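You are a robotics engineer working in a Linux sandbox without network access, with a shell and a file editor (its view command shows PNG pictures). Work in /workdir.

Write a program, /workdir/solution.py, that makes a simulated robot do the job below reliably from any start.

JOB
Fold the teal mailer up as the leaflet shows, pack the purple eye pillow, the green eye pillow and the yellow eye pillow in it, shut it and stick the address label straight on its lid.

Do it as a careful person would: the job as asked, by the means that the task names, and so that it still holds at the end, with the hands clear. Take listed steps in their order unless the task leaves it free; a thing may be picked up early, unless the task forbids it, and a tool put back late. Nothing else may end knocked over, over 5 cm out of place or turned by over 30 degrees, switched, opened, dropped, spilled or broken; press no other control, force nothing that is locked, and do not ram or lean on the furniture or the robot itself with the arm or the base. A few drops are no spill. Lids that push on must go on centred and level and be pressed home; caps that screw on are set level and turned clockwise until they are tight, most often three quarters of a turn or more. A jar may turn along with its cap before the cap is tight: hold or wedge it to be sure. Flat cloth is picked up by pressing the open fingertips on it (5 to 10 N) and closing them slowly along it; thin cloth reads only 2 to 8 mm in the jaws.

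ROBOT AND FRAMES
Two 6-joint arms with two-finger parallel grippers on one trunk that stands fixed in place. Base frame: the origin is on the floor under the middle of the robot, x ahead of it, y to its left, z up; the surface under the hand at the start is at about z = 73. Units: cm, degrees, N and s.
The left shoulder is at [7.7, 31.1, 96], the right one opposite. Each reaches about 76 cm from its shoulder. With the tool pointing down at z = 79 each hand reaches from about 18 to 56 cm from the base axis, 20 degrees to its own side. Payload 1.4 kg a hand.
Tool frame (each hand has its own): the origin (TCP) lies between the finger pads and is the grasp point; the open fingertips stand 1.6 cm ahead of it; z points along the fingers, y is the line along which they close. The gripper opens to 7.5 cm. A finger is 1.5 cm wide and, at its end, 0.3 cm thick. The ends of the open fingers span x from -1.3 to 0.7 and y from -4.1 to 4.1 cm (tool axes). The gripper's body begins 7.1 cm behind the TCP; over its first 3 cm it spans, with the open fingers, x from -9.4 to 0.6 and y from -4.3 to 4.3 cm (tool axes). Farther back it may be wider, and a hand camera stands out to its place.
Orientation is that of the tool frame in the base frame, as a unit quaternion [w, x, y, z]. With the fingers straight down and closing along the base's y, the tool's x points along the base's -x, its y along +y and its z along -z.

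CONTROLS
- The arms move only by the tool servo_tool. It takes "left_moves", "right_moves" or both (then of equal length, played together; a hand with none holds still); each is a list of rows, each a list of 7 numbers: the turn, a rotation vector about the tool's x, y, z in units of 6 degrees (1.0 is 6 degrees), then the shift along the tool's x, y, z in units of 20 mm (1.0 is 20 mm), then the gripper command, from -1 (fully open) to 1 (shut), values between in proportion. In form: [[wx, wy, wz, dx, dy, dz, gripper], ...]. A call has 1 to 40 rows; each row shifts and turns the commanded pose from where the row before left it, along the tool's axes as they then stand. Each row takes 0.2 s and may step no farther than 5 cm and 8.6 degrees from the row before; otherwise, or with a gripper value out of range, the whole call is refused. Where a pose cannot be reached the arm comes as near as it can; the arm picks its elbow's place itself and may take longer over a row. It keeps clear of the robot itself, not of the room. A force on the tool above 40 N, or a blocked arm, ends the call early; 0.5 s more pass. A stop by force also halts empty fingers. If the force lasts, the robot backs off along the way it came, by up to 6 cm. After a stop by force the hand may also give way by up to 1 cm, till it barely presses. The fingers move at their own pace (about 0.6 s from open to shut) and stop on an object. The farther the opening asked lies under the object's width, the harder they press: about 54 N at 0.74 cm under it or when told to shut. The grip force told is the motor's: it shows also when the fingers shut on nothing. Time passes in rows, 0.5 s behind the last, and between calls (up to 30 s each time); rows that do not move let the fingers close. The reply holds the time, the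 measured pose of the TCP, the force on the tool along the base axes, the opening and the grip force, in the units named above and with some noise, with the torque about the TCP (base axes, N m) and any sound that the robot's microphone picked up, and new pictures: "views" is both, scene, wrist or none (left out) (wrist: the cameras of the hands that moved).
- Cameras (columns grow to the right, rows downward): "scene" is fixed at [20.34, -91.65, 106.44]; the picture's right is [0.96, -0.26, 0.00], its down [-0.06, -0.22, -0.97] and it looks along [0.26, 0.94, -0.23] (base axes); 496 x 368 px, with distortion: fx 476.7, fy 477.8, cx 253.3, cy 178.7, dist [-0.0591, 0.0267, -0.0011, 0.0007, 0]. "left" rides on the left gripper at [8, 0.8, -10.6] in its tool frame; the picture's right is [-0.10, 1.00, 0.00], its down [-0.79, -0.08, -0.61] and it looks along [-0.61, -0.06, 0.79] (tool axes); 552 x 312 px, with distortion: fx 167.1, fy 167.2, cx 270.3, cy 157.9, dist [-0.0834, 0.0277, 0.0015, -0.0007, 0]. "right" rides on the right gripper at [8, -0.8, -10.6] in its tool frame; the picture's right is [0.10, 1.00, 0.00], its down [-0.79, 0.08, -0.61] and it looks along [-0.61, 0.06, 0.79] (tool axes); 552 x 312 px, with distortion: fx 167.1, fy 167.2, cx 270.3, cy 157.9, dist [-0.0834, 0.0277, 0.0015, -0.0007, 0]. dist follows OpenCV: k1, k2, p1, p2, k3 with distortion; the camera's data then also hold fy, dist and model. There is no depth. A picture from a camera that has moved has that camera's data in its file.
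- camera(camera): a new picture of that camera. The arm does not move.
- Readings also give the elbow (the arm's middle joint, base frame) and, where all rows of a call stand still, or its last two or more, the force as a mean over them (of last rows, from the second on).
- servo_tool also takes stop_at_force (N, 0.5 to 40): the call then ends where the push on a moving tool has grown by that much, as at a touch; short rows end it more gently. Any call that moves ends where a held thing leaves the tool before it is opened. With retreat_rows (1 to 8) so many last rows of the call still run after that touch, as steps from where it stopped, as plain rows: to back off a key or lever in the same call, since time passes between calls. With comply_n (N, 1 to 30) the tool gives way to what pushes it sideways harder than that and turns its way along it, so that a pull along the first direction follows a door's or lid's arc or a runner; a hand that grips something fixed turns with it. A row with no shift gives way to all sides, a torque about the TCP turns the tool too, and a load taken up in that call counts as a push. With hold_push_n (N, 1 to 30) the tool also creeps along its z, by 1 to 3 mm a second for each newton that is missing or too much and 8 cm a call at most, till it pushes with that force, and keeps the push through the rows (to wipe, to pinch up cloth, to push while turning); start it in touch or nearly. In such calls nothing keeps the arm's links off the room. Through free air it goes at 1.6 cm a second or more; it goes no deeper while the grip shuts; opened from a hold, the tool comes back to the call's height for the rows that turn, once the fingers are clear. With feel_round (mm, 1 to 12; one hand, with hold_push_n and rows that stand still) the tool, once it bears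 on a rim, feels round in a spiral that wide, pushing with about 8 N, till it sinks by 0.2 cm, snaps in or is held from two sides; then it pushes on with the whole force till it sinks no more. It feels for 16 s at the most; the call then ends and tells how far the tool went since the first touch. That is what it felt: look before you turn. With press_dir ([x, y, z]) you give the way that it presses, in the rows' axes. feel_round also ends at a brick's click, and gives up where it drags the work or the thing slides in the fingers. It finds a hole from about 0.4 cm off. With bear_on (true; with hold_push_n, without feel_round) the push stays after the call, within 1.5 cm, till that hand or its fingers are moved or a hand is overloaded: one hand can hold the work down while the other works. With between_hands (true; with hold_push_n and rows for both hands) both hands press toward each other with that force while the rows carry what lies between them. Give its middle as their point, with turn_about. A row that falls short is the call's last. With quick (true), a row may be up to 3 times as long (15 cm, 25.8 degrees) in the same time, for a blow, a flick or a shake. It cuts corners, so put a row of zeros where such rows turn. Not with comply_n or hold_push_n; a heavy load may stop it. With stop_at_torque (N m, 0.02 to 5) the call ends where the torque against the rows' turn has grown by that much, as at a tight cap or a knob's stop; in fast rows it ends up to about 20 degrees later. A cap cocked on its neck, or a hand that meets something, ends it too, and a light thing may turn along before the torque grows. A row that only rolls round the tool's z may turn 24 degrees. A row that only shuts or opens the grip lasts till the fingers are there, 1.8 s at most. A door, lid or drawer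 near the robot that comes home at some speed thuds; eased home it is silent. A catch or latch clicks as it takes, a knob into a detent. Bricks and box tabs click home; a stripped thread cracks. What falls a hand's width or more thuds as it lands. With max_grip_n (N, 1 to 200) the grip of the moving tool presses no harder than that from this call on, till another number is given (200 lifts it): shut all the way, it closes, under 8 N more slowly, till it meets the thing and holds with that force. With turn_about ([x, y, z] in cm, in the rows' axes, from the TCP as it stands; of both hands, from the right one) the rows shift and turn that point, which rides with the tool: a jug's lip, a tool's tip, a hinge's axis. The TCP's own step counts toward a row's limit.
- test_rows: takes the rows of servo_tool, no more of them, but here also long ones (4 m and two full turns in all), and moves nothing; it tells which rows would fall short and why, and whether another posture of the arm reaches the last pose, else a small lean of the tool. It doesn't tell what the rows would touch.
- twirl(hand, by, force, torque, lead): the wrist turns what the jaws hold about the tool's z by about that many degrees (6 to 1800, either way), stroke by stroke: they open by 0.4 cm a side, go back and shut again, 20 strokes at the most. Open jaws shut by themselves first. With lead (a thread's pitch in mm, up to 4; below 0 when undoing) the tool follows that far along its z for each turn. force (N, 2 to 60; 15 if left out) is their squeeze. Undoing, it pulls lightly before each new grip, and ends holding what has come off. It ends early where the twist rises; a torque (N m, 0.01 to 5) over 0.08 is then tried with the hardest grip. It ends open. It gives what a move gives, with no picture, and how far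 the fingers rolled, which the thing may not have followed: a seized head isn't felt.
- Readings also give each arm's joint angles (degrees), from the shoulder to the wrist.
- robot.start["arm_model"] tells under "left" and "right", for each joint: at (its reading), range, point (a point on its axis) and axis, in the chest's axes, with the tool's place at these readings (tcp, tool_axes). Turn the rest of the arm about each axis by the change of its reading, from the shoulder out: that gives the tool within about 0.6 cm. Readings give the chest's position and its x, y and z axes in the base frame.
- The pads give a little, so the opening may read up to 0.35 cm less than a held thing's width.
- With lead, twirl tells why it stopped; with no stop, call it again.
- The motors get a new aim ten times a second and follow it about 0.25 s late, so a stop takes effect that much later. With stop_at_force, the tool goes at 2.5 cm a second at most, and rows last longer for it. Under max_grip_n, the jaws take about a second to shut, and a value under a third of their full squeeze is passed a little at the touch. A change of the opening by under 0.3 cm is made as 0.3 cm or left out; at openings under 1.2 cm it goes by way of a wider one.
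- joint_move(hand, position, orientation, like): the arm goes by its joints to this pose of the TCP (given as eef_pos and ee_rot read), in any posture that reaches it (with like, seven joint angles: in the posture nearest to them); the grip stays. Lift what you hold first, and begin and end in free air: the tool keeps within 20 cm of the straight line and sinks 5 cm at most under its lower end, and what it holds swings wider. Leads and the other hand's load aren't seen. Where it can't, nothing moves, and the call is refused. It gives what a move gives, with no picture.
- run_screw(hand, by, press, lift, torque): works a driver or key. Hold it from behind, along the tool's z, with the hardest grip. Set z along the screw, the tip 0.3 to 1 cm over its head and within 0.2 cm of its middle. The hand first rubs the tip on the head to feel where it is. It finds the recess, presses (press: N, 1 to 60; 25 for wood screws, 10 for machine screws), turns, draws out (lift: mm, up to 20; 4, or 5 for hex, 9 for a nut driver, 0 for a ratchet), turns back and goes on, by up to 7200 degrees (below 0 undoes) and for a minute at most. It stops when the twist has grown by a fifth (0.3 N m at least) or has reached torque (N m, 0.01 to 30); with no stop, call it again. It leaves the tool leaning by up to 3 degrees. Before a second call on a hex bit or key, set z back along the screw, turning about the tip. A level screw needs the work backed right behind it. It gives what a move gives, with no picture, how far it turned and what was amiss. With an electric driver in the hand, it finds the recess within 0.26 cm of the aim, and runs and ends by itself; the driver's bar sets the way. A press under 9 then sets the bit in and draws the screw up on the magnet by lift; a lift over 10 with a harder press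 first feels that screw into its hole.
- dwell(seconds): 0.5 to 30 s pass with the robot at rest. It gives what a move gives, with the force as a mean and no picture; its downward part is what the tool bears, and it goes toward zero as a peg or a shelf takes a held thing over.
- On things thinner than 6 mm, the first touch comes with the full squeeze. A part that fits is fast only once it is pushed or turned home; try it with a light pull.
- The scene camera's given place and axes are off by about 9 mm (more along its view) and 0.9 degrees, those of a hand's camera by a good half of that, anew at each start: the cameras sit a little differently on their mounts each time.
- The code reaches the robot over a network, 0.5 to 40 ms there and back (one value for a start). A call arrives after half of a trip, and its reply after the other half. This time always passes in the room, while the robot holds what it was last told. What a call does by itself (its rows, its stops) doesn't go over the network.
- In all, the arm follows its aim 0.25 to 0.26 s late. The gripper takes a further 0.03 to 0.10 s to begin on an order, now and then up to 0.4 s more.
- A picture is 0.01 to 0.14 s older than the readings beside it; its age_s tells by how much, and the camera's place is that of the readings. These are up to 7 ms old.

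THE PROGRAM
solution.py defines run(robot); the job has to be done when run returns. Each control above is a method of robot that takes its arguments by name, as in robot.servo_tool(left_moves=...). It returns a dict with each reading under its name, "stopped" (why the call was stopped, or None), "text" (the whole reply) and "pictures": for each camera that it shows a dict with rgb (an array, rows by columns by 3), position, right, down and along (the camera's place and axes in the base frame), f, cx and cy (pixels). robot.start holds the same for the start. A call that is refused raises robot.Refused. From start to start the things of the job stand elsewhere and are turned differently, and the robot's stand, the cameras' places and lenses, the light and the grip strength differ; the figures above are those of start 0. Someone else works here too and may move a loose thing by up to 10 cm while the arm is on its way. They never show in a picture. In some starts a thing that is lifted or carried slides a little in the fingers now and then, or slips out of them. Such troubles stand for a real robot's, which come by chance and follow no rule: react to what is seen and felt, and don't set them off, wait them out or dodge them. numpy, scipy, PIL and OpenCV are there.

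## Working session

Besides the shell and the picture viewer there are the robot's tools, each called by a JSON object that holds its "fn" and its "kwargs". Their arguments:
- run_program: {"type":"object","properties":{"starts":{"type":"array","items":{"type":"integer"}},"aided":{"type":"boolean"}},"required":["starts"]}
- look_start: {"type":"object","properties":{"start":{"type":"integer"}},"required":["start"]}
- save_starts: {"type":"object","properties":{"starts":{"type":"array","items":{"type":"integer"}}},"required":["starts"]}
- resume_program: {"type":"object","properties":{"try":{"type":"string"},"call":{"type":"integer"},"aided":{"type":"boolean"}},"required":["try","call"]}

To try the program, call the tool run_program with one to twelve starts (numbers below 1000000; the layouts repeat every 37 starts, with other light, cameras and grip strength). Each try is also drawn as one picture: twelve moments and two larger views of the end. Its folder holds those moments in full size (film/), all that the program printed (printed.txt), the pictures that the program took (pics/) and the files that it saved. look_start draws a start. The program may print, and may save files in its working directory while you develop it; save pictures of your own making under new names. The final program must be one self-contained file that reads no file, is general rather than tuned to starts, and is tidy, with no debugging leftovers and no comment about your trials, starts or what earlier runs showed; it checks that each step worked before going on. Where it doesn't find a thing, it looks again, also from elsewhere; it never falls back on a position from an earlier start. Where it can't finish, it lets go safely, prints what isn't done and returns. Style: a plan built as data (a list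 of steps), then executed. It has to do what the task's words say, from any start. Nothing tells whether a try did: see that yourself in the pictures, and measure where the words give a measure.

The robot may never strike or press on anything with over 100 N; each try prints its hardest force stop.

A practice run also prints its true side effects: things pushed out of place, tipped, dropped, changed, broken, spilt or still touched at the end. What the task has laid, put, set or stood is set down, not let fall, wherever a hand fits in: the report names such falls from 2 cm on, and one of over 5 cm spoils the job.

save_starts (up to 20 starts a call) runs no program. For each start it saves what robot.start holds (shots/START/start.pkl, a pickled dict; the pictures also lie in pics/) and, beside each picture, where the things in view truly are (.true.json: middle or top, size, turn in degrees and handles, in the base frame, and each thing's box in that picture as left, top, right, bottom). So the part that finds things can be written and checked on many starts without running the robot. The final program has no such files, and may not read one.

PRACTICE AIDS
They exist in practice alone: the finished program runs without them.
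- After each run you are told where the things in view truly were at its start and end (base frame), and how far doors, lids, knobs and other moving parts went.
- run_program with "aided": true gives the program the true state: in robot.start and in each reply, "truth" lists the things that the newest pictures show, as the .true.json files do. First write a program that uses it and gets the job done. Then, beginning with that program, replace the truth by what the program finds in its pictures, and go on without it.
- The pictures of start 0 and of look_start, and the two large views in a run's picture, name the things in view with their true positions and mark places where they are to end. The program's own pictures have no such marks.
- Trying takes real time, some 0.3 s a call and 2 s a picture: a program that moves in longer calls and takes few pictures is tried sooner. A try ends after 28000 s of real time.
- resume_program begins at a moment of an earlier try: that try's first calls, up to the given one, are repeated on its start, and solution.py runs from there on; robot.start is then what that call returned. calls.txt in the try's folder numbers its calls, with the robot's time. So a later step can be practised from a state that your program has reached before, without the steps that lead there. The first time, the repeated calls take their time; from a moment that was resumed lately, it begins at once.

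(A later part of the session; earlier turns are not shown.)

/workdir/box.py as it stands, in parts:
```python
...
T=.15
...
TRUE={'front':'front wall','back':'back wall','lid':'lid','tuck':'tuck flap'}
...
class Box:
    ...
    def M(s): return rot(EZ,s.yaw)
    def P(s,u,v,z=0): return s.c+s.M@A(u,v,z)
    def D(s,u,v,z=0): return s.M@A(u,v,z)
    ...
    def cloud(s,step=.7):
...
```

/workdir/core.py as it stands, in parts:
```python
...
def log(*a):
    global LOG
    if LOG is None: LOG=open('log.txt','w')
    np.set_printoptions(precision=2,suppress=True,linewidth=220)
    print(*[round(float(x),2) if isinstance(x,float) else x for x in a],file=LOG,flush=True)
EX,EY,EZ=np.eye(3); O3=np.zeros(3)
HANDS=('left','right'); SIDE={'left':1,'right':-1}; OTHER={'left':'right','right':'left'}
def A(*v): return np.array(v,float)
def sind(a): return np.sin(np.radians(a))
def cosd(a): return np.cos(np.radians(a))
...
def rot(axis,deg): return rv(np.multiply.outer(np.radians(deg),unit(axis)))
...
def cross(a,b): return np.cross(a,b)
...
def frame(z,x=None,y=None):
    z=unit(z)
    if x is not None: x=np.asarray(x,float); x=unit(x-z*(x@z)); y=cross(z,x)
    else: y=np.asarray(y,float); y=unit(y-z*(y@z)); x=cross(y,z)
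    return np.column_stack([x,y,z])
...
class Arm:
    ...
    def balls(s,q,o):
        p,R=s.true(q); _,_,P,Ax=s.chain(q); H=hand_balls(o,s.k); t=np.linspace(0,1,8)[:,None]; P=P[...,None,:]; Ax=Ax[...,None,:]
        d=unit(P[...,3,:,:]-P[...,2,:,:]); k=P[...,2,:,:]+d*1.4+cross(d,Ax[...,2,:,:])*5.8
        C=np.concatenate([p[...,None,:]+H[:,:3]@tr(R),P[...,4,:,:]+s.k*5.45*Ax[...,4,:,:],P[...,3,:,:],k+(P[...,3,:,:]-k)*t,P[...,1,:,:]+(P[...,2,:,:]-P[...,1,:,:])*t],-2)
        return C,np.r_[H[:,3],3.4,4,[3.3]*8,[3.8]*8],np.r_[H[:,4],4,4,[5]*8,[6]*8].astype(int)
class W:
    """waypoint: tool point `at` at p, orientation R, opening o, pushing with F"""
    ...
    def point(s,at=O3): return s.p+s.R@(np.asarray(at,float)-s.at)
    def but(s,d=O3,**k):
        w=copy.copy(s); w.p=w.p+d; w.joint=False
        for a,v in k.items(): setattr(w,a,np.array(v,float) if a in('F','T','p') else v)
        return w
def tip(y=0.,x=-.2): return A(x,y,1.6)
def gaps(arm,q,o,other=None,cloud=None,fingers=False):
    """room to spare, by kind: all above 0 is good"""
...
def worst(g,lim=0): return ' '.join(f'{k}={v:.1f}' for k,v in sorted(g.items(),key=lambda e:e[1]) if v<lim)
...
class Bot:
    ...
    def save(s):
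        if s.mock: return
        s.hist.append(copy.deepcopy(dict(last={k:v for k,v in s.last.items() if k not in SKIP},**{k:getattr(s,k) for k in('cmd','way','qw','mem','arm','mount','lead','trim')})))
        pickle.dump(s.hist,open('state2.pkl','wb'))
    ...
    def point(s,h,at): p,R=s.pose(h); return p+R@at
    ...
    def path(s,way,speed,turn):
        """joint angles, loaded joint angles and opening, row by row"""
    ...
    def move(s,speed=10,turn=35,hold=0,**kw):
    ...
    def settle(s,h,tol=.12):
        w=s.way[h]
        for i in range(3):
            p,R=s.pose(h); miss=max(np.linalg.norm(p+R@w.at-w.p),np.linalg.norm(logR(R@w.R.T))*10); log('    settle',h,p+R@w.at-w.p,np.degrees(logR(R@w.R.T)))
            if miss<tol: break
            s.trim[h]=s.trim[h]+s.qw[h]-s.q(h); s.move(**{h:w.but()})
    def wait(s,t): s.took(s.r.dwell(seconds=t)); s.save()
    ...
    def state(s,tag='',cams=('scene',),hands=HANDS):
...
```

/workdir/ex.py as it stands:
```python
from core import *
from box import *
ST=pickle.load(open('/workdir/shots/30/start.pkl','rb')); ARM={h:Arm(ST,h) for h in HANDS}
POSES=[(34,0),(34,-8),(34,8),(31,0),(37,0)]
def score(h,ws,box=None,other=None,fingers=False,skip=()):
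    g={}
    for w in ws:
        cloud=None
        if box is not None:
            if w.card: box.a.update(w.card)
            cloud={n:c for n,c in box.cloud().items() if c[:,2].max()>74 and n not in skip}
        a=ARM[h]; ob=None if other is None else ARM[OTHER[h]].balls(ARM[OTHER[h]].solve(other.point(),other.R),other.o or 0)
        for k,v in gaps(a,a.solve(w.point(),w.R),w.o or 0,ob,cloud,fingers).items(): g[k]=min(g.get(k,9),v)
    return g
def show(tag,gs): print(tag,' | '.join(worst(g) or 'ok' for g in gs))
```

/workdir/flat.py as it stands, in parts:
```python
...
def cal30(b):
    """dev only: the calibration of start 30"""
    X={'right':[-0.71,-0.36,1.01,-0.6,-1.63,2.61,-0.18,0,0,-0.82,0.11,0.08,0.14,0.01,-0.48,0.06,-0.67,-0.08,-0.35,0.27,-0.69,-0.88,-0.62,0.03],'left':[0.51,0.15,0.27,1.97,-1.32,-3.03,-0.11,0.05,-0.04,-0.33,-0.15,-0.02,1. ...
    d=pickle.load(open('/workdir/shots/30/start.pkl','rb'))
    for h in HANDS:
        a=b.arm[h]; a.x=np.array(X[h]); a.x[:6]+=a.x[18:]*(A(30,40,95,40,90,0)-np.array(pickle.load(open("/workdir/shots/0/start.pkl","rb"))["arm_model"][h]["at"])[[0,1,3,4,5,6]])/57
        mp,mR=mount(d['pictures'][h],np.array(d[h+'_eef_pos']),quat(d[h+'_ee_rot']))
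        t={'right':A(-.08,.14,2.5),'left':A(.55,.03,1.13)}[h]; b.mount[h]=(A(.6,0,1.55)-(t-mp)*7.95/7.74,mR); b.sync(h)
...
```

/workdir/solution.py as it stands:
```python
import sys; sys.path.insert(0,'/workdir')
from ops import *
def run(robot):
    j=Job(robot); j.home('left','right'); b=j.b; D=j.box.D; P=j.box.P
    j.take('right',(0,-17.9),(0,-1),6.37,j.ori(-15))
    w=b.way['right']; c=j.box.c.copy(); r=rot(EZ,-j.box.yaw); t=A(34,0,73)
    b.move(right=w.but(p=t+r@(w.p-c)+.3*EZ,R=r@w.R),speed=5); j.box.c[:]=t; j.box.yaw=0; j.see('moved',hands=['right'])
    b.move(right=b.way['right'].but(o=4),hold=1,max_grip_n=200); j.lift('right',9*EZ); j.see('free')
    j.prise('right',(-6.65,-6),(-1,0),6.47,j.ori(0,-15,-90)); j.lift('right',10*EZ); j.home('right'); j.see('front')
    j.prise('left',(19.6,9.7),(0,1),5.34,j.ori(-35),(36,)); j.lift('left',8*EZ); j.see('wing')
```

View /workdir/v/a.png

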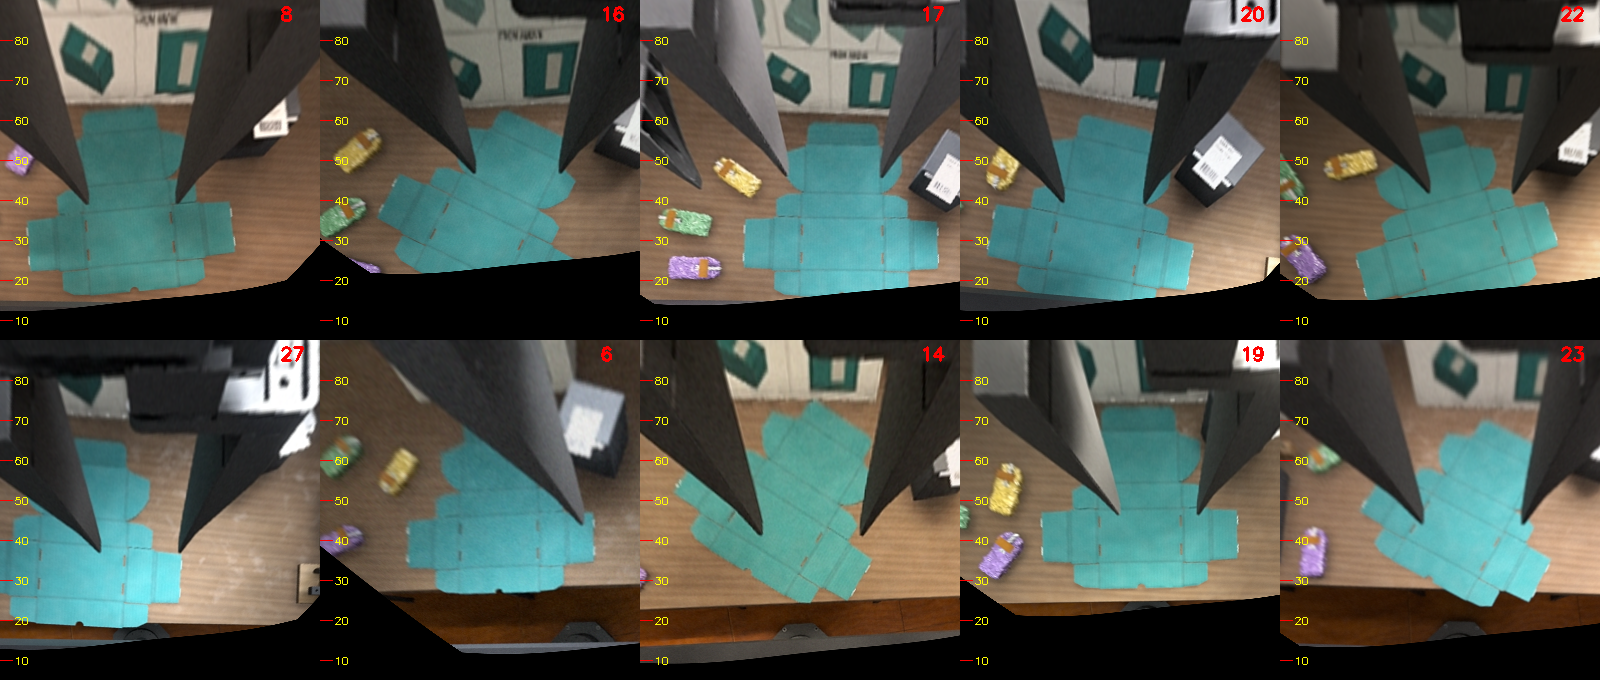

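```bash
cd /workdir; cat > /tmp/e1.py <<'E'
import sys; sys.path.insert(0,'/workdir')
from ex import *
POS=[(40.5,0),(40.5,-8),(40.5,8),(38,0),(32,0)]
print('side grasp of the back wall, left hand')
for lean in(40,50,60,70):
  for sg in(1,-1):
    for r,v in((4.5,10.0),(4.5,11.5)):
      gs=[]
      for x,y in POS:
        bx=Box((x,y),0); ws=[]
        for a in((56,90,115,140) if x>33 else (56,70)):
            e=A(cosd(a),0,sind(a)); z=-(e*cosd(lean)+EY*sind(lean)); n=cross(e,EY)
            R=frame(z,y=sg*n); ws.append(W(bx.P(6.65,v,.15)+r*e,R,2 if a<60 else .3,tip(),card={'back':a}))
        gs.append(score('left',ws,bx))
      show(f'{lean} {sg} {v} camz={R[2,0]:.1f}',gs)
print('front grasp, right hand')
DOWN=np.diag([-1.,1,-1])
for cam in(-90,90):
 for tilt in(-30,-15,0,15,30):
  for v in(-6,):
      gs=[]
      for x,y in POS[:4]:
        bx=Box((x,y),0); bx.a['back']=55; ws=[]
        for a in(45,90,140):
            R=rot(EY,a-90)@rot(EX,tilt)@rot(EZ,cam-180)@DOWN
            ws.append(W(bx.P(-6.65,v,.15)+3*A(-cosd(a),0,sind(a)),R,3.6 if a<60 else .3,tip(),card={'front':a}))
        gs.append(score('right',ws,bx))
      show(f'{cam} {tilt} {v}',gs)
E
python3 /tmp/e1.py
```

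```text
side grasp of the back wall, left hand
40 1 10.0 camz=0.6 q4=-6.1 wingL:camera=-1.2 table:plate=-0.4 lid:camera=-0.2 | q3=-5.1 wingL:camera=-1.2 table:plate=-0.4 lid:camera=-0.2 | q4=-8.1 wingL:camera=-1.2 table:plate=-0.4 lid:camera=-0.2 | wingL:camera=-1.2 table:plate=-0.4 q4=-0.3 lid:camera=-0.2 | wingL:camera=-1.2 lid:camera=-0.2
40 1 11.5 camz=0.6 q4=-6.5 table:plate=-0.4 wingL:camera=-0.1 | q3=-5.1 table:plate=-0.4 wingL:camera=-0.1 | q4=-8.4 table:plate=-0.4 wingL:camera=-0.1 | q4=-0.8 table:plate=-0.4 wingL:camera=-0.1 | wingL:camera=-0.1
40 -1 10.0 camz=-0.6 q4=-5.9 wingL:motor=-2.3 wingL:plate=-1.6 lid:plate=-0.6 | q3=-5.1 wingL:motor=-2.3 wingL:plate=-1.7 lid:plate=-0.6 | q4=-8.2 wingL:motor=-2.3 wingL:plate=-1.5 lid:plate=-0.8 | q4=-5.8 wingL:motor=-2.3 lid:plate=-0.9 | wingL:motor=-2.3 lid:plate=-0.6
40 -1 11.5 camz=-0.6 q4=-6.4 wingL:plate=-1.5 wingL:motor=-1.3 | q3=-5.1 wingL:plate=-1.8 wingL:motor=-1.3 | q4=-8.6 wingL:plate=-1.5 wingL:motor=-1.3 | q4=-6.2 wingL:plate=-1.7 wingL:motor=-1.3 | wingL:motor=-1.3
50 1 10.0 camz=0.7 table:plate=-1.9 q4=-1.2 wingL:camera=-0.5 | table:plate=-1.9 wingL:camera=-0.5 | q4=-8.1 table:plate=-1.9 wingL:camera=-0.5 | table:plate=-1.9 wingL:camera=-0.5 | wingL:camera=-0.5 table:plate=-0.2
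50 1 11.5 camz=0.7 q4=-2.1 table:plate=-1.9 | table:plate=-1.9 | q4=-8.5 table:plate=-1.9 | table:plate=-1.9 | table:plate=-0.2
50 -1 10.0 camz=-0.7 q4=-5.2 wingL:plate=-1.5 | q3=-5.1 wingL:plate=-1.2 | q4=-8.3 wingL:plate=-1.1 | q4=-2.2 wingL:plate=-1.0 | wingL:plate=-1.0
50 -1 11.5 camz=-0.7 q4=-5.8 wingL:plate=-1.5 | q3=-5.1 wingL:plate=-1.3 | q4=-8.8 wingL:plate=-1.0 | q4=-2.9 wingL:plate=-0.9 | wingL:plate=-0.9
60 1 10.0 camz=0.8 table:plate=-3.3 | table:plate=-3.3 q6=-0.7 | q4=-5.2 table:plate=-3.3 | table:plate=-3.3 | table:plate=-2.1
60 1 11.5 camz=0.8 table:plate=-3.3 | table:plate=-3.3 | q4=-7.0 table:plate=-3.3 | table:plate=-3.3 | table:plate=-2.1
60 -1 10.0 camz=-0.8 q3=-5.1 wingL:plate=-1.3 table:camera=-0.5 | q3=-1.5 wingL:plate=-1.0 table:camera=-0.5 | q4=-8.7 wingL:plate=-1.7 table:camera=-0.4 | wingL:plate=-1.0 table:camera=-0.5 | wingL:plate=-1.0 table:camera=-0.5
60 -1 11.5 camz=-0.8 q4=-5.2 wingL:plate=-0.5 table:camera=-0.5 | q3=-2.0 table:camera=-0.5 wingL:plate=-0.3 | q4=-9.4 wingL:plate=-0.7 table:camera=-0.4 | table:camera=-0.5 wingL:plate=-0.3 | table:camera=-0.5 wingL:plate=-0.3
70 1 10.0 camz=0.9 table:plate=-4.7 | table:plate=-4.7 q6=-4.3 | q4=-5.0 table:plate=-4.7 | table:plate=-4.7 | table:plate=-3.9
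70 1 11.5 camz=0.9 table:plate=-4.7 | table:plate=-4.7 q6=-2.1 | q4=-6.8 table:plate=-4.7 | table:plate=-4.7 | table:plate=-3.9
70 -1 10.0 camz=-0.9 table:camera=-2.7 | table:camera=-2.7 | q4=-9.7 table:camera=-2.6 wingL:plate=-0.3 | table:camera=-2.7 | table:camera=-2.7
70 -1 11.5 camz=-0.9 table:camera=-2.7 q4=-1.1 | table:camera=-2.7 | q4=-10.6 table:camera=-2.6 q6=-1.1 | table:camera=-2.7 | table:camera=-2.7
front grasp, right hand
-90 -30 -6 q4=-13.5 front:plate=-0.8 | q4=-13.3 front:plate=-1.3 | q4=-13.6 front:plate=-0.6 front:wrist=-0.1 | q4=-13.4 front:plate=-2.0 shelf:motor=-1.7
-90 -15 -6 q4=-12.3 front:plate=-1.1 | q4=-12.4 lid:wrist=-1.5 back:wrist=-0.6 | q4=-12.1 | q4=-12.1 shelf:motor=-1.7
-90 0 -6 q4=-11.1 lid:wrist=-0.4 | q4=-11.6 lid:wrist=-3.1 | q4=-10.4 | q4=-10.9 lid:wrist=-1.9 shelf:motor=-1.6
-90 15 -6 q4=-9.8 lid:wrist=-2.5 | q4=-6.6 lid:wrist=-3.5 tuck:wrist=-0.2 | q4=-8.5 | q4=-6.2 lid:wrist=-3.5 shelf:motor=-1.7
-90 30 -6 q4=-3.7 lid:wrist=-3.5 wingR:wrist=-3.5 | wingR:wrist=-3.5 q4=-3.3 lid:wrist=-3.0 q3=-0.5 | q4=-6.0 lid:wrist=-2.3 wingR:wrist=-2.3 | lid:wrist=-3.4 wingR:wrist=-3.4 shelf:plate=-2.2 q4=-0.3
90 -30 -6 q6=-21.2 q4=-14.4 | q6=-17.4 q4=-14.1 lid:wrist=-2.0 back:wrist=-0.1 | q6=-20.6 q4=-14.5 shelf:wrist=-0.6 | q6=-20.8 q4=-14.3 shelf:wrist=-2.4 lid:wrist=-0.4
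90 -15 -6 q6=-14.2 q4=-13.0 lid:wrist=-1.1 | q4=-11.5 q6=-9.5 lid:wrist=-3.5 tuck:wrist=-1.0 | q6=-17.1 q4=-12.8 | q6=-16.5 q4=-12.9 lid:wrist=-2.7 shelf:motor=-1.7
90 0 -6 q4=-11.7 q6=-7.8 lid:wrist=-3.3 wingR:wrist=-2.8 tuck:wrist=-0.0 | q4=-6.4 lid:wrist=-3.5 wingR:wrist=-3.4 q6=-3.0 tuck:wrist=-0.7 | q4=-11.1 q6=-11.0 wingR:wrist=-0.5 lid:wrist=-0.5 | q6=-9.9 q4=-6.1 lid:wrist=-3.4 wingR:wrist=-2.7 shelf:motor=-1.6 tuck:wrist=-0.2
90 15 -6 q4=-3.9 wingR:wrist=-3.2 q6=-3.1 lid:wrist=-0.1 | wingR:wrist=-3.2 q4=-3.0 shoulder:motor=-1.2 q3=-0.7 | q4=-9.1 q6=-6.2 wingR:wrist=-3.0 lid:wrist=-0.6 | q6=-4.6 wingR:wrist=-3.1 shelf:motor=-1.7 q4=-1.2 lid:wrist=-0.1
90 30 -6 q6=-0.4 bearR:wrist=-0.3 q4=-0.2 table:plate=-0.0 | q4=-2.6 bearR:wrist=-0.2 table:plate=-0.0 | q6=-4.9 bearR:wrist=-0.1 wingR:wrist=-0.1 table:plate=-0.0 | q4=-2.7 shelf:motor=-1.7 q6=-1.1 bearR:wrist=-0.3 table:plate=-0.0
```

```bash
cd /workdir; cat runs/021_*/solution.py; cat runs/021_*/log.txt | cut -c1-200 | head -40; cat mont.py
```

```text
import sys; sys.path.insert(0,'/workdir')
from flat import *
def run(robot):
    b=Bot(robot); h='right'; b.sync(h)
    b.state('before',hands=[]); c,M=mailer(b.truth); U,V,Z=M.T; P=lambda u,v,z=0:c+M@A(u,v,z)
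    R0=frame(-Z,x=-V); T=tip()
    def arc(a,f=0,r=4.8):
        s,k=np.sin(np.radians(a)),np.cos(np.radians(a))
        return W(P(-6.65-r*k,-7,.15+r*s),rot(V,np.interp(a,[20,60,170],[-3,-15,-5]))@R0,0,T,f*(s*U+k*Z))
    for top,t in ((130,5),(130,15),(130,30),(130,60),(140,30)):
        b.move(right=[arc(a,4) for a in range(60,top+1,10)],speed=8,hold=1)
        for i in range(max(1,t//30)): b.took(robot.dwell(seconds=min(t,30)))
        b.state(f'held {t}',hands=[h])
        b.move(right=[arc(a) for a in range(top,59,-10)],speed=8,hold=1); b.state(f'back',hands=[])
    b.took(robot.dwell(seconds=30)); b.state('waited',('scene','right'))
resumed True
[before] t=86.1 n=1 [38.2, -0.9, 73.1] -86.0 0 {'fw': 136, 'rfe': -3, 'lfe': -3}
[held 5] t=94.5 n=2 [38.2, -0.9, 73.1] -86.0 0 {'rfe': -3, 'fw': 136, 'lfe': -3}
     right [35.27 -7.72 76.16] err [ 0.14  0.42 -0.66] [0.9 0.  0. ] push [ 1.6 -0.4  1.9] F [-5.1  0.4  4.5] o 0.0 42.7 q [ 46.  33. 111.  28.  97. -52.]
[back] t=96.9 n=3 [38.2, -0.9, 73.1] -86.0 0 {'rfe': -1, 'fw': 80, 'lfe': -1}
[held 15] t=114.7 n=4 [38.2, -0.9, 73.1] -86.0 0 {'rfe': -4, 'fw': 137, 'lfe': -4}
     right [35.41 -7.97 76.16] err [ 0.27  0.16 -0.67] [ 0.9 -0.5 -0.1] push [ 1.1 -0.   2.1] F [-5.  -0.2  4.2] o 0.0 42.9 q [ 45.  33. 111.  27.  97. -52.]
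[back] t=117.0 n=5 [38.2, -0.9, 73.1] -86.0 0 {'rfe': -1, 'fw': 81, 'lfe': -1}
[held 30] t=149.8 n=6 [38.2, -0.9, 73.1] -86.0 0 {'rfe': -5, 'fw': 137, 'lfe': -5}
     right [35.51 -8.08 76.18] err [ 0.37  0.05 -0.65] [ 0.5 -0.2 -0.5] push [1.  0.2 2.2] F [-4.8  0.1  3.8] o 0.0 43.3 q [ 45.  33. 110.  28.  97. -52.]
[back] t=152.2 n=7 [38.2, -0.9, 73.1] -86.0 0 {'rfe': -1, 'fw': 82, 'lfe': -1}
[held 60] t=215.5 n=8 [38.3, -0.9, 73.1] -85.0 0 {'rfe': -4, 'fw': 137, 'lfe': -4}
     right [35.47 -8.09 76.13] err [ 0.33  0.04 -0.7 ] [ 0.6 -0.2 -0.3] push [0.9 0.2 2.4] F [-4.   0.8  4.1] o 0.0 43.3 q [ 45.  33. 111.  28.  97. -52.]
[back] t=217.9 n=9 [38.3, -0.9, 73.1] -85.0 0 {'rfe': -1, 'fw': 82, 'lfe': -1}
[held 30] t=250.9 n=10 [38.3, -0.9, 73.1] -85.0 0 {'rfe': -10, 'fw': 140, 'lfe': -10}
     right [35.59 -8.   75.89] err [-0.13  0.09 -0.35] [ 0.6  0.2 -0.2] push [ 2.2 -0.1 -1.1] F [-5.3 -0.2  7. ] o 0.0 42.5 q [ 45.  35. 109.  29.  96. -53.]
[back] t=253.4 n=11 [38.3, -0.9, 73.1] -85.0 0 {'rfe': -1, 'fw': 83, 'lfe': -1}
[waited] t=284.0 n=13 [38.3, -0.9, 73.1] -85.0 0 {'rfe': -1, 'fw': 83, 'lfe': -1}
     left [40.55  6.62 72.77] err [-0.    0.22 -0.23] [0.8 0.1 0.3] push [ -0.2   0.  -19.2] F [ 0.6 -0.3 19.7] o 0.0 37.9 q [25. 46. 99. 23. 73. 31.]
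     right [29.94 -8.88 76.04] err [ 0.28 -0.37 -1.26] [-0.1  0.1 -0. ] push [-5.4  0.5 11.8] F [ 0.5  1.  -0.3] o 0.0 43.1 q [ 54.  25. 127.  17. 103. -45.]
import sys
from PIL import Image
def mont(files,out,cols=2,scale=1.0):
    ims=[Image.open(f).convert('RGB') for f in files]
    ims=[i.resize((int(i.width*scale),int(i.height*scale)),Image.LANCZOS) for i in ims]
    w=max(i.width for i in ims);h=max(i.height for i in ims)
    rows=(len(ims)+cols-1)//cols
    M=Image.new('RGB',(w*cols,h*rows))
    for k,i in enumerate(ims): M.paste(i,((k%cols)*w,(k//cols)*h))
    M.save(out)
if __name__=='__main__':
    mont(sys.argv[4:],sys.argv[1],int(sys.argv[2]),float(sys.argv[3]))
```

```bash
cd /workdir; cp ops.py old/ops3.py; cat > ops.py <<'E'
from flat import *
from box import *
N={'left':'L','right':'R'}
DOWN=np.diag([-1.,1,-1])
def ramp(x,*pairs): return np.interp(x,pairs[::2],pairs[1::2])
def crease(a,length,rest=0): return length/21*.5*np.clip(a-rest,0,.33*a+10.7)
class Job:
    def __init__(s,robot):
        s.b=b=Bot(robot); s.mock=b.mock; s.tag=''; s.seen=''
        if s.mock: b.watch=s.watch
        if 'box' not in b.mem:
            cal30(b); m=b.truth['teal mailer']; b.mem['box']=Box(m['centre'],m['yaw']+90)
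        s.box=b.mem['box']
    def watch(s,h,Q,w):
        b=s.b; o=OTHER[h]
        if w.card: s.box.a.update(w.card); Q=Q[-1:]
        t=worst(gaps(b.arm[h],Q,w.o,b.arm[o].balls(b.qw[o],b.way[o].o),{n:c for n,c in s.box.cloud().items() if c[:,2].max()>74},w.joint))
        if t and t!=s.seen: print(s.tag,h,w.p.round(),w.card or '',t)
        s.seen=t
    def see(s,tag,cams=('scene',),hands=(),**expect):
        s.box.a.update(expect); s.tag=tag
        if s.mock: return
        s.b.state(tag,cams,hands); t=s.b.truth
        if 'teal mailer' in t:
            m=t['teal mailer']; s.box.c[:2]=m['centre'][:2]; s.box.yaw=m['yaw']+90
        for n,k in TRUE.items():
            if k in t: s.box.a[n]=t[k]['now']
        s.b.save()
    def ori(s,tilt=0,lean=0,roll=0):
        """fingers down; the wrist tilts along u and leans along v, and all that is turned by roll"""
        return rot(EZ,s.box.yaw+roll)@rot(EX,-lean)@rot(EY,tilt)@DOWN
    def go(s,**k): s.b.move(**{h:[w.but(joint=True) for w in (v if isinstance(v,list) else [v])] for h,v in k.items()},speed=24,turn=45)
    def home(s,*hands): s.go(**{h:W(A(31,SIDE[h]*33,93),DOWN) for h in hands})
    def lift(s,h,d):
        s.b.move(**{h:[s.b.way[h].but(F=O3,T=O3),s.b.way[h].but(d=d,F=O3,T=O3)]},speed=14)
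    def pin(s,h,u,v,R,o=0,F=20):
        w=W(s.box.P(u,v,.3),R,o,tip()); s.go(**{h:w.but(d=12*EZ)})
        s.b.move(**{h:[w.but(d=1.2*EZ),w.but(d=.6*EZ),w,w.but(F=-F*EZ)]},speed=15)
    def prise(s,h,Hf,outf,length,R0,turns=(45,),hold=3):
        """raise a flat panel: one finger on the crease, the other on the edge"""
        b=s.b; o=min(7.5,length+1.3); x=-.2+.7*np.clip(-R0[2,0]*8,-1,1); R0=s.box.M.T@R0
        for attempt in range(3):
            H=s.box.P(*Hf); out=s.box.D(*outf); axis=cross(out,EZ); R=rot(axis,-np.degrees(.3/o))@s.box.M@R0; k=np.sign(R[:,1]@out); B=lambda o:tip(-k*(o/2+.15),x)
            w=W(H-out*(o-length-.6+.15)+.1*EZ,R,o,B(o))
            if not attempt: s.go(**{h:w.but(d=12*EZ)})
            b.move(**{h:[w.but(d=2*EZ),w.but(d=1*EZ)]},speed=15); b.settle(h,.2)
            b.move(**{h:[w,w.but(F=-13*EZ,T=-axis*.3)]},speed=4,hold=1); p=H-out*.15+.1*EZ
            for n,turn in enumerate(turns):
                b.move(**{h:W(p,R,0,B(length-.1),-13*EZ,-axis*.3*(n==0))},hold=8,max_grip_n=8)
                got=length-.2 if s.mock else b.last[h+'_opening']; p=b.point(h,B(got)); log('  pinch',got,length,p-H)
                if got<length-1.5: break
                if s.mock: b.r.o[h]=got
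                b.move(**{h:W(p,rot(axis,14)@R,0,B(got),-14*EZ)},turn=20)
                if not s.mock and b.last[h+'_opening']<got-.8: log('  slipped'); break
                b.move(**{h:W(p,rot(axis,turn)@R,0,B(got),-14*EZ)},turn=20); b.wait(hold)
                if not s.mock and b.last[h+'_opening']<got-1.5: log('  slipped'); break
                p=p-out*.3; b.move(**{h:W(p,b.way[h].R,7.5,B(7.5),-4*EZ)},hold=1,max_grip_n=200)
                b.move(**{h:[W(p,R,7.5,B(7.5),-4*EZ)]+[W(p,R,7.5,B(7.5),-12*EZ)]*(n<len(turns)-1)})
            else: s.lift(h,6*EZ); s.see('prised'); return
            b.move(**{h:b.way[h].but(d=2*EZ,F=O3,T=O3)}); b.move(**{h:w.but(d=4*EZ)},max_grip_n=200); s.see('again')
        raise RuntimeError('no prise')
    def handle(s,h,up=45,tilt=-15,press=0):
        """take the raised inner wall by its faces"""
        b=s.b; k=SIDE[h]; out=s.box.D(0,k); R=s.ori(tilt,k*(90-up))
        w=W(s.box.P(0,k*17.9,.15)+3*(out*cosd(up)+EZ*sind(up)),R,3.6,tip())
        s.go(**{h:w.but(d=4.2*out+6*EZ)})
        b.move(**{h:[w.but(d=4.2*out),w]}); b.move(**{h:w.but(o=0)},hold=3,max_grip_n=200); s.see('handle',hands=[h])
    def shift(s,h,x,y):
        b=s.b; w=b.way[h]; r=rot(EZ,-s.box.yaw); t=A(x,y,73)
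        b.move(**{h:w.but(p=t+r@(w.p-s.box.c),R=r@w.R)},speed=5,turn=12); s.box.c[:]=t; s.box.yaw=0; s.see('moved',hands=[h])
    def let_go(s,h):
        b=s.b; k=SIDE[h]; out=s.box.D(0,k); w=b.way[h].but(o=3.6,F=O3)
        b.move(**{h:b.way[h].but(F=O3)}); b.move(**{h:w},hold=1); b.move(**{h:[w.but(d=4.2*out+.5*EZ),w.but(d=4.2*out+8*EZ)]})
    def lid_at(s,a,r=8.7,v=8.7,rest=0,tilt=None):
        e=s.box.D(cosd(a),0,sind(a)); n=s.box.D(sind(a),0,-cosd(a))
        return W(s.box.P(6.65,v,.15)+r*e+ramp(a,0,.5,60,1.1)*n,s.ori(ramp(a,90,-8,140,-25),ramp(a,5,58,22,68,80,60,140,45)),0,tip(),-n*crease(a,21,rest)/r,card={'back':a})
    def raise_lid(s):
        b=s.b; P=s.box.P; s.tag='raise'
        s.pin('right',-2,-5,s.ori(-15,-20))
        w=W(P(19.5,17,.3),s.ori(-8,58),0,tip()); s.go(left=w.but(d=10*EZ))
        b.move(left=[w.but(d=EZ),w.but(F=-3*EZ),w.but(p=P(19.5,13,.3),F=-3*EZ)],speed=8); s.see('under',hands=['left'])
        b.move(left=[s.lid_at(10,12,12),s.lid_at(22,10,10)]+[s.lid_at(a) for a in range(35,86,10)],speed=8); b.wait(3); s.see('up',hands=HANDS)
        b.move(left=[s.lid_at(a,rest=46) for a in(70,55,42)]); s.see('rest')
        b.move(left=[s.lid_at(40,v=18,rest=46).but(card=None)]); s.lift('left',10*EZ+5*EY); s.lift('right',12*EZ); s.home('left','right'); s.see('free',back=46)
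    def front_at(s,a,rest=0,r=4.8):
        e=s.box.D(-cosd(a),0,sind(a)); n=s.box.D(-sind(a),0,-cosd(a))
        return W(s.box.P(-6.65,-6,.15)+r*e+.4*n,s.ori(-10,ramp(a,20,15,60,15,170,5),90),0,tip(),-n*crease(a,21,rest)/r,card={'front':a})
    def front(s):
        b=s.b; P=s.box.P; s.tag='front'
        s.prise('right',(-6.65,-6),(-1,0),6.47,s.ori(-15,0,90),(42,)); s.box.a['front']=18
        w=W(P(-14.5,-6,.5),s.ori(-10,15,90),0,tip()); s.go(right=w.but(d=7*EZ))
        s.pin('left',1.5,7,s.ori(-15,25))
        b.move(right=[w,w.but(p=P(-12.4,-6,.5))]+[s.front_at(a,18) for a in range(30,141,10)],speed=8); b.wait(4); s.see('over',hands=HANDS)
        b.move(right=[s.front_at(a,83) for a in range(130,69,-15)],speed=8); s.lift('right',9*EZ); s.lift('left',12*EZ); s.home('left','right'); s.see('free',front=83)
    def back(s):
        b=s.b; s.handle('right',60); b.move(right=b.way['right'].but(F=-15*EZ)); a=s.box.a['back']; s.tag='back'
        w=s.lid_at(a-8,v=18,rest=a).but(card=None); s.go(left=w.but(d=8*EZ+4*EY))
        b.move(left=[w,s.lid_at(a-6,rest=a).but(card=None)]+[s.lid_at(x,rest=a) for x in np.linspace(a+5,146,10)],speed=6); b.wait(4); s.see('over',hands=HANDS)
        b.move(left=[s.lid_at(x,rest=83) for x in range(130,69,-15)],speed=8); s.box.a['back']=83
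        b.move(left=s.lid_at(70,v=19,rest=83).but(card=None)); s.let_go('right'); s.home('left','right'); s.see('free',back=83)
E
cat > solution.py <<'E'
import sys; sys.path.insert(0,'/workdir')
from ops import *
def run(robot):
    j=Job(robot); j.home('left','right'); b=j.b; D=j.box.D; P=j.box.P
    j.prise('right',(0,-17.9),(0,-1),6.37,j.ori(-15),(45,45)); j.box.a['innerR']=29
    j.handle('right'); j.shift('right',34,0); j.let_go('right'); j.see('free')
    j.prise('left',(19.6,9.7),(0,1),5.34,j.ori(-35),(38,))
    j.raise_lid()
    j.handle('right'); j.shift('right',40.5,0); j.let_go('right'); j.see('free')
    j.front(); j.back()
E
python3 mock.py 30
```

```text
raise right [32. -5. 74.]  shelf:camera=-0.0
under left [47.  9. 80.] {'back': 55} wingL:plate=-0.1
under left [45.  9. 81.] {'back': 65} wingL:plate=-0.5
under left [44.  9. 81.] {'back': 75} wingL:plate=-0.7
under left [43.  9. 82.] {'back': 85} wingL:plate=-1.3
up left [45.  9. 81.] {'back': 70} wingL:plate=-0.8
up left [47.  9. 80.] {'back': 55} wingL:plate=-0.1
rest right [32. -5. 73.]  shelf:camera=-0.0
prised right [26. -6. 74.]  shelf:plate=-0.2
back left [52.  9. 80.] {'back': np.float64(61.55555555555556)} wingL:plate=-0.2
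back left [51.  9. 81.] {'back': np.float64(72.11111111111111)} wingL:plate=-0.8
back left [49.  9. 82.] {'back': np.float64(82.66666666666666)} wingL:plate=-1.1
back left [48.  9. 82.] {'back': np.float64(93.22222222222223)} wingL:plate=-1.2
back left [46.  9. 82.] {'back': np.float64(103.77777777777777)} wingL:plate=-0.4
over left [47.  9. 82.] {'back': 100} wingL:plate=-0.6
over left [49.  9. 82.] {'back': 85} wingL:plate=-1.3
over left [51.  9. 81.] {'back': 70} wingL:plate=-0.8
dry run: 77 calls 170 s
```

```bash
cd /workdir; sed -i 's/s.ori(ramp(a,90,-8,140,-25)/s.ori(ramp(a,10,-8,45,4,90,3,140,-25)/; s/w.card or ..,t)/{k:round(v) for k,v in (w.card or {}).items()},t)/' ops.py; python3 mock.py 30; sed 's/40.5,0)/40.5,7)/; s/34,0)/32,7)/' solution.py > /tmp/s.py; cp solution.py /tmp/s0.py; cp /tmp/s.py solution.py; python3 mock.py 30; cp /tmp/s0.py solution.py
```

```text
raise right [32. -5. 74.] {} shelf:camera=-0.0
under left [47.  9. 79.] {'back': 45} wingL:plate=-0.3
under left [47.  9. 80.] {'back': 55} wingL:plate=-0.9
under left [45.  9. 81.] {'back': 65} wingL:plate=-0.6
under left [44.  9. 81.] {'back': 75} wingL:plate=-1.2
under left [43.  9. 82.] {'back': 85} wingL:plate=-0.3
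up left [45.  9. 81.] {'back': 70} wingL:plate=-1.1
up left [47.  9. 80.] {'back': 55} wingL:plate=-0.9
up left [48.  9. 78.] {'back': 42} wingL:plate=-0.2
rest left [48. 23. 88.] {} q4=-2.3
rest right [32. -5. 73.] {} shelf:camera=-0.0
prised right [26. -6. 74.] {} shelf:plate=-0.2
back left [55. 22. 86.] {} q4=-6.3
back left [55. 18. 78.] {} q4=-5.6
back left [54.  9. 78.] {} q3=-5.1 wingL:plate=-0.5
back left [53.  9. 79.] {'back': 51} wingL:plate=-0.7
back left [51.  9. 81.] {'back': 72} wingL:plate=-1.2
back left [49.  9. 82.] {'back': 83} wingL:plate=-0.6
over left [49.  9. 82.] {'back': 85} wingL:plate=-0.3
over left [51.  9. 81.] {'back': 70} wingL:plate=-1.1
dry run: 77 calls 170 s
handle right [ 32. -13.  75.] {} shelf:camera=-0.0
raise right [30.  2. 74.] {} shelf:camera=-2.0
under left [45. 16. 79.] {'back': 45} wingL:plate=-0.3
under left [45. 16. 80.] {'back': 55} wingL:plate=-0.9
under left [43. 16. 81.] {'back': 65} wingL:plate=-0.6
under left [42. 16. 81.] {'back': 75} wingL:plate=-1.2
under left [41. 16. 82.] {'back': 85} wingL:plate=-0.3
up left [43. 16. 81.] {'back': 70} wingL:plate=-1.1
up left [45. 16. 80.] {'back': 55} wingL:plate=-0.9
up left [46. 16. 78.] {'back': 42} wingL:plate=-0.2
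rest left [46. 30. 88.] {} q4=-7.6
rest right [30.  2. 73.] {} shelf:camera=-2.0
rest right [30.  2. 85.] {} shelf:camera=-1.5
rest left [31. 33. 93.] {} q4=-2.9
free right [ 32. -17.  75.] {} shelf:camera=-0.0
prised right [26.  1. 74.] {} shelf:plate=-0.2
back left [55. 29. 86.] {} q4=-9.9
back left [55. 25. 78.] {} q4=-9.4
back left [54. 16. 78.] {} q3=-5.1 wingL:plate=-0.5
back left [53. 16. 79.] {'back': 51} q3=-1.0 wingL:plate=-0.7
back left [52. 16. 80.] {'back': 62} wingL:plate=-0.7
back left [51. 16. 81.] {'back': 72} wingL:plate=-1.2
back left [49. 16. 82.] {'back': 83} wingL:plate=-0.6
over left [49. 16. 82.] {'back': 85} wingL:plate=-0.3
over left [51. 16. 81.] {'back': 70} wingL:plate=-1.1
over left [51. 26. 81.] {} q4=-6.7
over left [31. 33. 93.] {} q4=-0.9
dry run: 77 calls 172 s
```

```bash
cd /workdir; sed -i 's/s.ori(ramp(a,10,-8,45,4,90,3,140,-25),ramp(a,5,58,22,68,80,60,140,45))/s.ori(ramp(a,45,-16,80,-7,95,-7,140,-25),ramp(a,5,58,22,66,50,66,80,58,140,45))/; s/P(19.5,17,.3),s.ori(-8,58)/P(19.5,17,.3),s.ori(-16,58)/; s/s.pin(.right.,-2,-5,s.ori(-15,-20))/s.pin("right",0,-5,s.ori(-10,-20))/' ops.py; python3 mock.py 30 | grep -v plate;  cp /tmp/s.py solution.py; python3 mock.py 30| grep -v plate; cp /tmp/s0.py solution.py
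```

```text
dry run: 77 calls 174 s
handle right [ 32. -13.  75.] {} shelf:camera=-0.0
free right [ 32. -17.  75.] {} shelf:camera=-0.0
dry run: 77 calls 174 s
```

{"fn": "run_program", "kwargs": {"starts": [30], "aided": true}}

```text
start 30: the program crashed; ended at 143 s after 90 calls; force stops 1, the hardest at 40 N; side effects: none; picture: runs/030_start30/film.png
truly, at the start (base frame, cm): teal mailer middle [36.7, -0.6, 73.1], turned -88.0 degrees; eye pillow middle [27.8, 32.5, 73.9], turned 168.0 degrees; teal mailer inside top [37.1, -0.6, 73.3], turned -88.0 degrees; eye pillow middle [40.8, 34.3, 73.9], turned -74.0 degrees; eye pillow middle [60.6, 27.5, 73.9], turned 162.0 degrees; address label middle [46.6, -32.0, 80.5], turned -115.0 degrees; foam insert middle [36.7, 53.5, 75.3], turned -89.0 degrees; teal mailer front wall middle [26.8, -1.0, 73.1], turned to 0.0 degrees (shut 90.0, open 0.0); teal mailer right front ear middle [27.5, -14.5, 73.1], turned to -0.0 degrees (shut 90.0, open 0.0); gift tray middle [36.7, 72.0, 75.1], turned -90.0 degrees; teal mailer right outer wall middle [37.3, -14.7, 73.1], turned to 0.0 degrees (shut 90.0, open 0.0); teal mailer left front ear middle [26.3, 12.4, 73.1], turned to -0.0 degrees (shut 90.0, open 0.0); teal mailer right wall top middle [37.4, -18.3, 73.1], turned to 0.0 degrees (shut 90.0, open 0.0); teal mailer left outer wall middle [36.1, 13.5, 73.1], turned to 0.0 degrees (shut 90.0, open 0.0); teal mailer back wall middle [46.6, -0.2, 73.1], turned to -0.0 degrees (shut 90.0, open 0.0); teal mailer right inner wall middle [37.6, -21.8, 73.1], turned to 0.0 degrees (shut 90.0, open 0.0)
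truly, at the end (base frame, cm): teal mailer middle [36.9, 0.2, 73.2], turned -89.0 degrees; eye pillow middle [27.8, 32.5, 73.9], turned 168.0 degrees; teal mailer inside top [37.3, 0.2, 73.3], turned -89.0 degrees; eye pillow middle [40.8, 34.3, 73.9], turned -74.0 degrees; eye pillow middle [60.6, 27.5, 73.9], turned 162.0 degrees; address label middle [47.6, -35.3, 80.5], turned -115.0 degrees; teal mailer right front ear middle [27.6, -13.5, 74.1], turned to 0.2 degrees (shut 90.0, open 0.0); teal mailer front wall middle [27.2, 0.0, 74.1], turned to 17.4 degrees (shut 90.0, open 0.0); teal mailer right outer wall middle [37.2, -13.9, 73.2], turned to 0.1 degrees (shut 90.0, open 0.0); teal mailer right wall top middle [37.3, -17.5, 73.2], turned to 0.9 degrees (shut 90.0, open 0.0); teal mailer right inner wall middle [37.3, -20.6, 74.7], turned to 27.6 degrees (shut 90.0, open 0.0); teal mailer left front ear middle [27.0, 13.5, 74.1], turned to 0.2 degrees (shut 90.0, open 0.0); teal mailer left inner wall middle [36.4, 21.4, 73.2], turned to 0.0 degrees (shut 90.0, open 0.0); teal mailer right back ear middle [47.0, -13.1, 73.2], turned to 0.1 degrees (shut 90.0, open 0.0); teal mailer back wall middle [46.8, 0.4, 73.2], turned to -0.0 degrees (shut 90.0, open 0.0); teal mailer left wall top middle [36.5, 17.9, 73.2], turned to 0.0 degrees (shut 90.0, open 0.0)
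truly, parts that move: teal mailer front wall turns from 90 (shut) to 0 (open) degrees: 0 at the start, 0 to 40.1 on the way, 17.4 at the end; teal mailer right front ear turns from 90 (shut) to 0 (open) degrees: -0 at the start, -0 to 0.2 on the way, 0.2 at the end; teal mailer right outer wall turns from 90 (shut) to 0 (open) degrees: 0 at the start, -0.2 to 1.9 on the way, 0.1 at the end; teal mailer left front ear turns from 90 (shut) to 0 (open) degrees: -0 at the start, -0 to 0.2 on the way, 0.2 at the end; teal mailer right wall top turns from 90 (shut) to 0 (open) degrees: 0 at the start, -3.7 to 4.5 on the way, 0.9 at the end; teal mailer left outer wall turns from 90 (shut) to 0 (open) degrees: 0 at the start, 0 to 0.2 on the way, 0.1 at the end; teal mailer back wall turns from 90 (shut) to 0 (open) degrees: -0 at the start, -0.1 to 0.1 on the way, -0 at the end; teal mailer right inner wall turns from 90 (shut) to 0 (open) degrees: 0 at the start, 0 to 54.3 on the way, 27.6 at the end
Traceback (most recent call last):
  File "solution.py", line 10, in run
    j.front(); j.back()
    ~~~~~~~^^
  File "/workdir/ops.py", line 91, in front
    w=W(P(-14.5,-6,.5),s.ori(-10,15,90),0,tip()); s.go(right=w.but(d=7*EZ))
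                                                  ~~~~^^^^^^^^^^^^^^^^^^^^^
  File "/workdir/ops.py", line 32, in go
    def go(s,**k): s.b.move(**{h:[w.but(joint=True) for w in (v if isinstance(v,list) else [v])] for h,v in k.items()},speed=24,turn=45)
                   ~~~~~~~~^^^^^^^^^^^^^^^^^^^^^^^^^^^^^^^^^^^^^^^^^^^^^^^^^^^^^^^^^^^^^^^^^^^^^^^^^^^^^^^^^^^^^^^^^^^^^^^^^^^^^^^^^^^^^
  File "/workdir/core.py", line 179, in move
    if 'out of reach' in r['text']: raise RuntimeError('fell short')
                                    ^^^^^^^^^^^^^^^^^^^^^^^^^^^^^^^^
RuntimeError: fell short
```

```bash
cd /workdir; d=$(ls -d runs/*/|tail -1); grep -v settle $d/log.txt | cut -c1-200
```

```text
  pinch 6.37 6.37 [-0.    0.32  0.09]
  pinch 5.82 6.37 [ 0.02 -0.1   0.13]
[prised] t=33.4 n=1 [36.7, -0.8, 73.2] -87.0 0 riw=24
[handle] t=38.4 n=2 [36.7, -0.8, 73.2] -87.0 0 riw=24
     right err [0.46 0.09 0.83] [ 0.6 -0.8 -0.3] push [ 0.5  2.  -4. ] o 0.0 40.1 q [ -6.  34. 127.   6.  46.  -1.]
[moved] t=39.7 n=3 [36.7, -0.8, 73.2] -87.0 0 riw=24
     right err [-0.19  0.11 -0.04] [0.1 0.3 0.2] push [ 0.  -0.5  0.5] o 0.0 40.4 q [ -6.  30. 140.  -4.  47.   3.]
[free] t=43.5 n=4 [36.3, -3.4, 73.2] -85.0 0 riw=21 rwt=-2
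  pinch 5.13 5.34 [-0.36  0.2  -0.2 ]
[prised] t=63.9 n=5 [36.3, -3.4, 73.2] -84.0 0 llwg=15 riw=21 rwt=-1
   !! stopped in row 10 (left hand): the force on the tool passed its limit at 40 N (the readings are from after the stop); the commanded pose is now the measured one
[under] t=73.1 n=6 [36.3, -3.3, 73.2] -85.0 0 llwg=15 riw=21 rwt=-1
     left err [0. 0. 0.] [0. 0. 0.] push [0. 0. 0.] o 0.0 0.1 q [  0.  59.  98. -17.  41.  39.]
[up] t=80.2 n=7 [35.7, -4.9, 73.1] -89.0 0 rwt=-1
     left err [-1.3  -0.23 -0.3 ] [-0.8  3.3 -1.2] push [-0.4 -0.1  0.4] o 0.0 0.2 q [ 12.  37. 117.  -8.  39.  40.]
     right err [-0.08 -0.29 -0.09] [-0.9  0.1 -0.2] push [ 0.   0.8 -0.3] o 0.0 42.8 q [ 27.  36. 117.  10.  77.  22.]
[rest] t=81.7 n=8 [35.7, -4.9, 73.1] -89.0 0 llwg=16 rwt=-1
[free] t=90.5 n=9 [35.7, -4.9, 73.1] -89.0 0 riw=22 rwt=-1
[handle] t=95.8 n=10 [35.4, -2.6, 73.1] -88.0 0 riw=32 rlwg=1
     right err [ 0.41 -0.29  0.89] [-0.3 -1.2 -0.7] push [ 1.6  4.7 -6.3] o 0.23 56.0 q [-15.  32. 129.  12.  45. -10.]
[moved] t=97.5 n=11 [37.9, 0.2, 73.2] -87.0 1 riw=34 rlwg=1
     right err [-1.09 -0.08  1.07] [1.  1.1 1. ] push [  5.4   7.2 -10.1] o 0.23 56.0 q [ -9.  36. 123.  11.  46.  -1.]
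[free] t=101.3 n=12 [37.7, 0.3, 73.1] -88.0 0 riw=28 rlwg=1
  pinch 6.21 6.47 [-0.17 -0.21  0.07]
  slipped
[again] t=124.1 n=13 [37.0, 0.2, 73.2] -89.0 0 riw=28
  pinch 6.1 6.47 [-0.37 -0.08  0.04]
[prised] t=141.6 n=14 [36.9, 0.2, 73.2] -89.0 0 fw=17 riw=28
   !! ["right hand out of reach, approached as far as the arm can: row 2 (row 2: the arm would meet the robot's body; short by 2.0 cm and 6.0 degrees)"]
```

```bash
cd /workdir; d=$(ls -d runs/*/|tail -1); ls $d/pics/*.png | tail -14 | head -9; python3 mont.py v/a.png 3 1.15 $(ls $d/pics/*.png | tail -14 | sed -n '2p;3p;6p;7p;10p;11p'); sed -n 30,45p $d/calls.txt | cut -c1-150
```

```text
runs/030_start30//pics/023_scene.png
runs/030_start30//pics/027_scene.png
runs/030_start30//pics/029_scene.png
runs/030_start30//pics/033_scene.png
runs/030_start30//pics/049_scene.png
runs/030_start30//pics/055_scene.png
runs/030_start30//pics/059_scene.png
runs/030_start30//pics/061_scene.png
runs/030_start30//pics/067_scene.png
30 47.2 s servo_tool
31 47.9 s servo_tool
32 48.6 s servo_tool
33 50.5 s servo_tool
34 52.9 s servo_tool
35 54.2 s servo_tool
36 55.9 s servo_tool
37 59.4 s dwell
38 60.7 s servo_tool
39 62.5 s servo_tool
40 63.9 s servo_tool
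41 63.9 s camera
42 65.5 s servo_tool
43 68.2 s servo_tool
44 70.4 s servo_tool
45 73.1 s servo_tool
```

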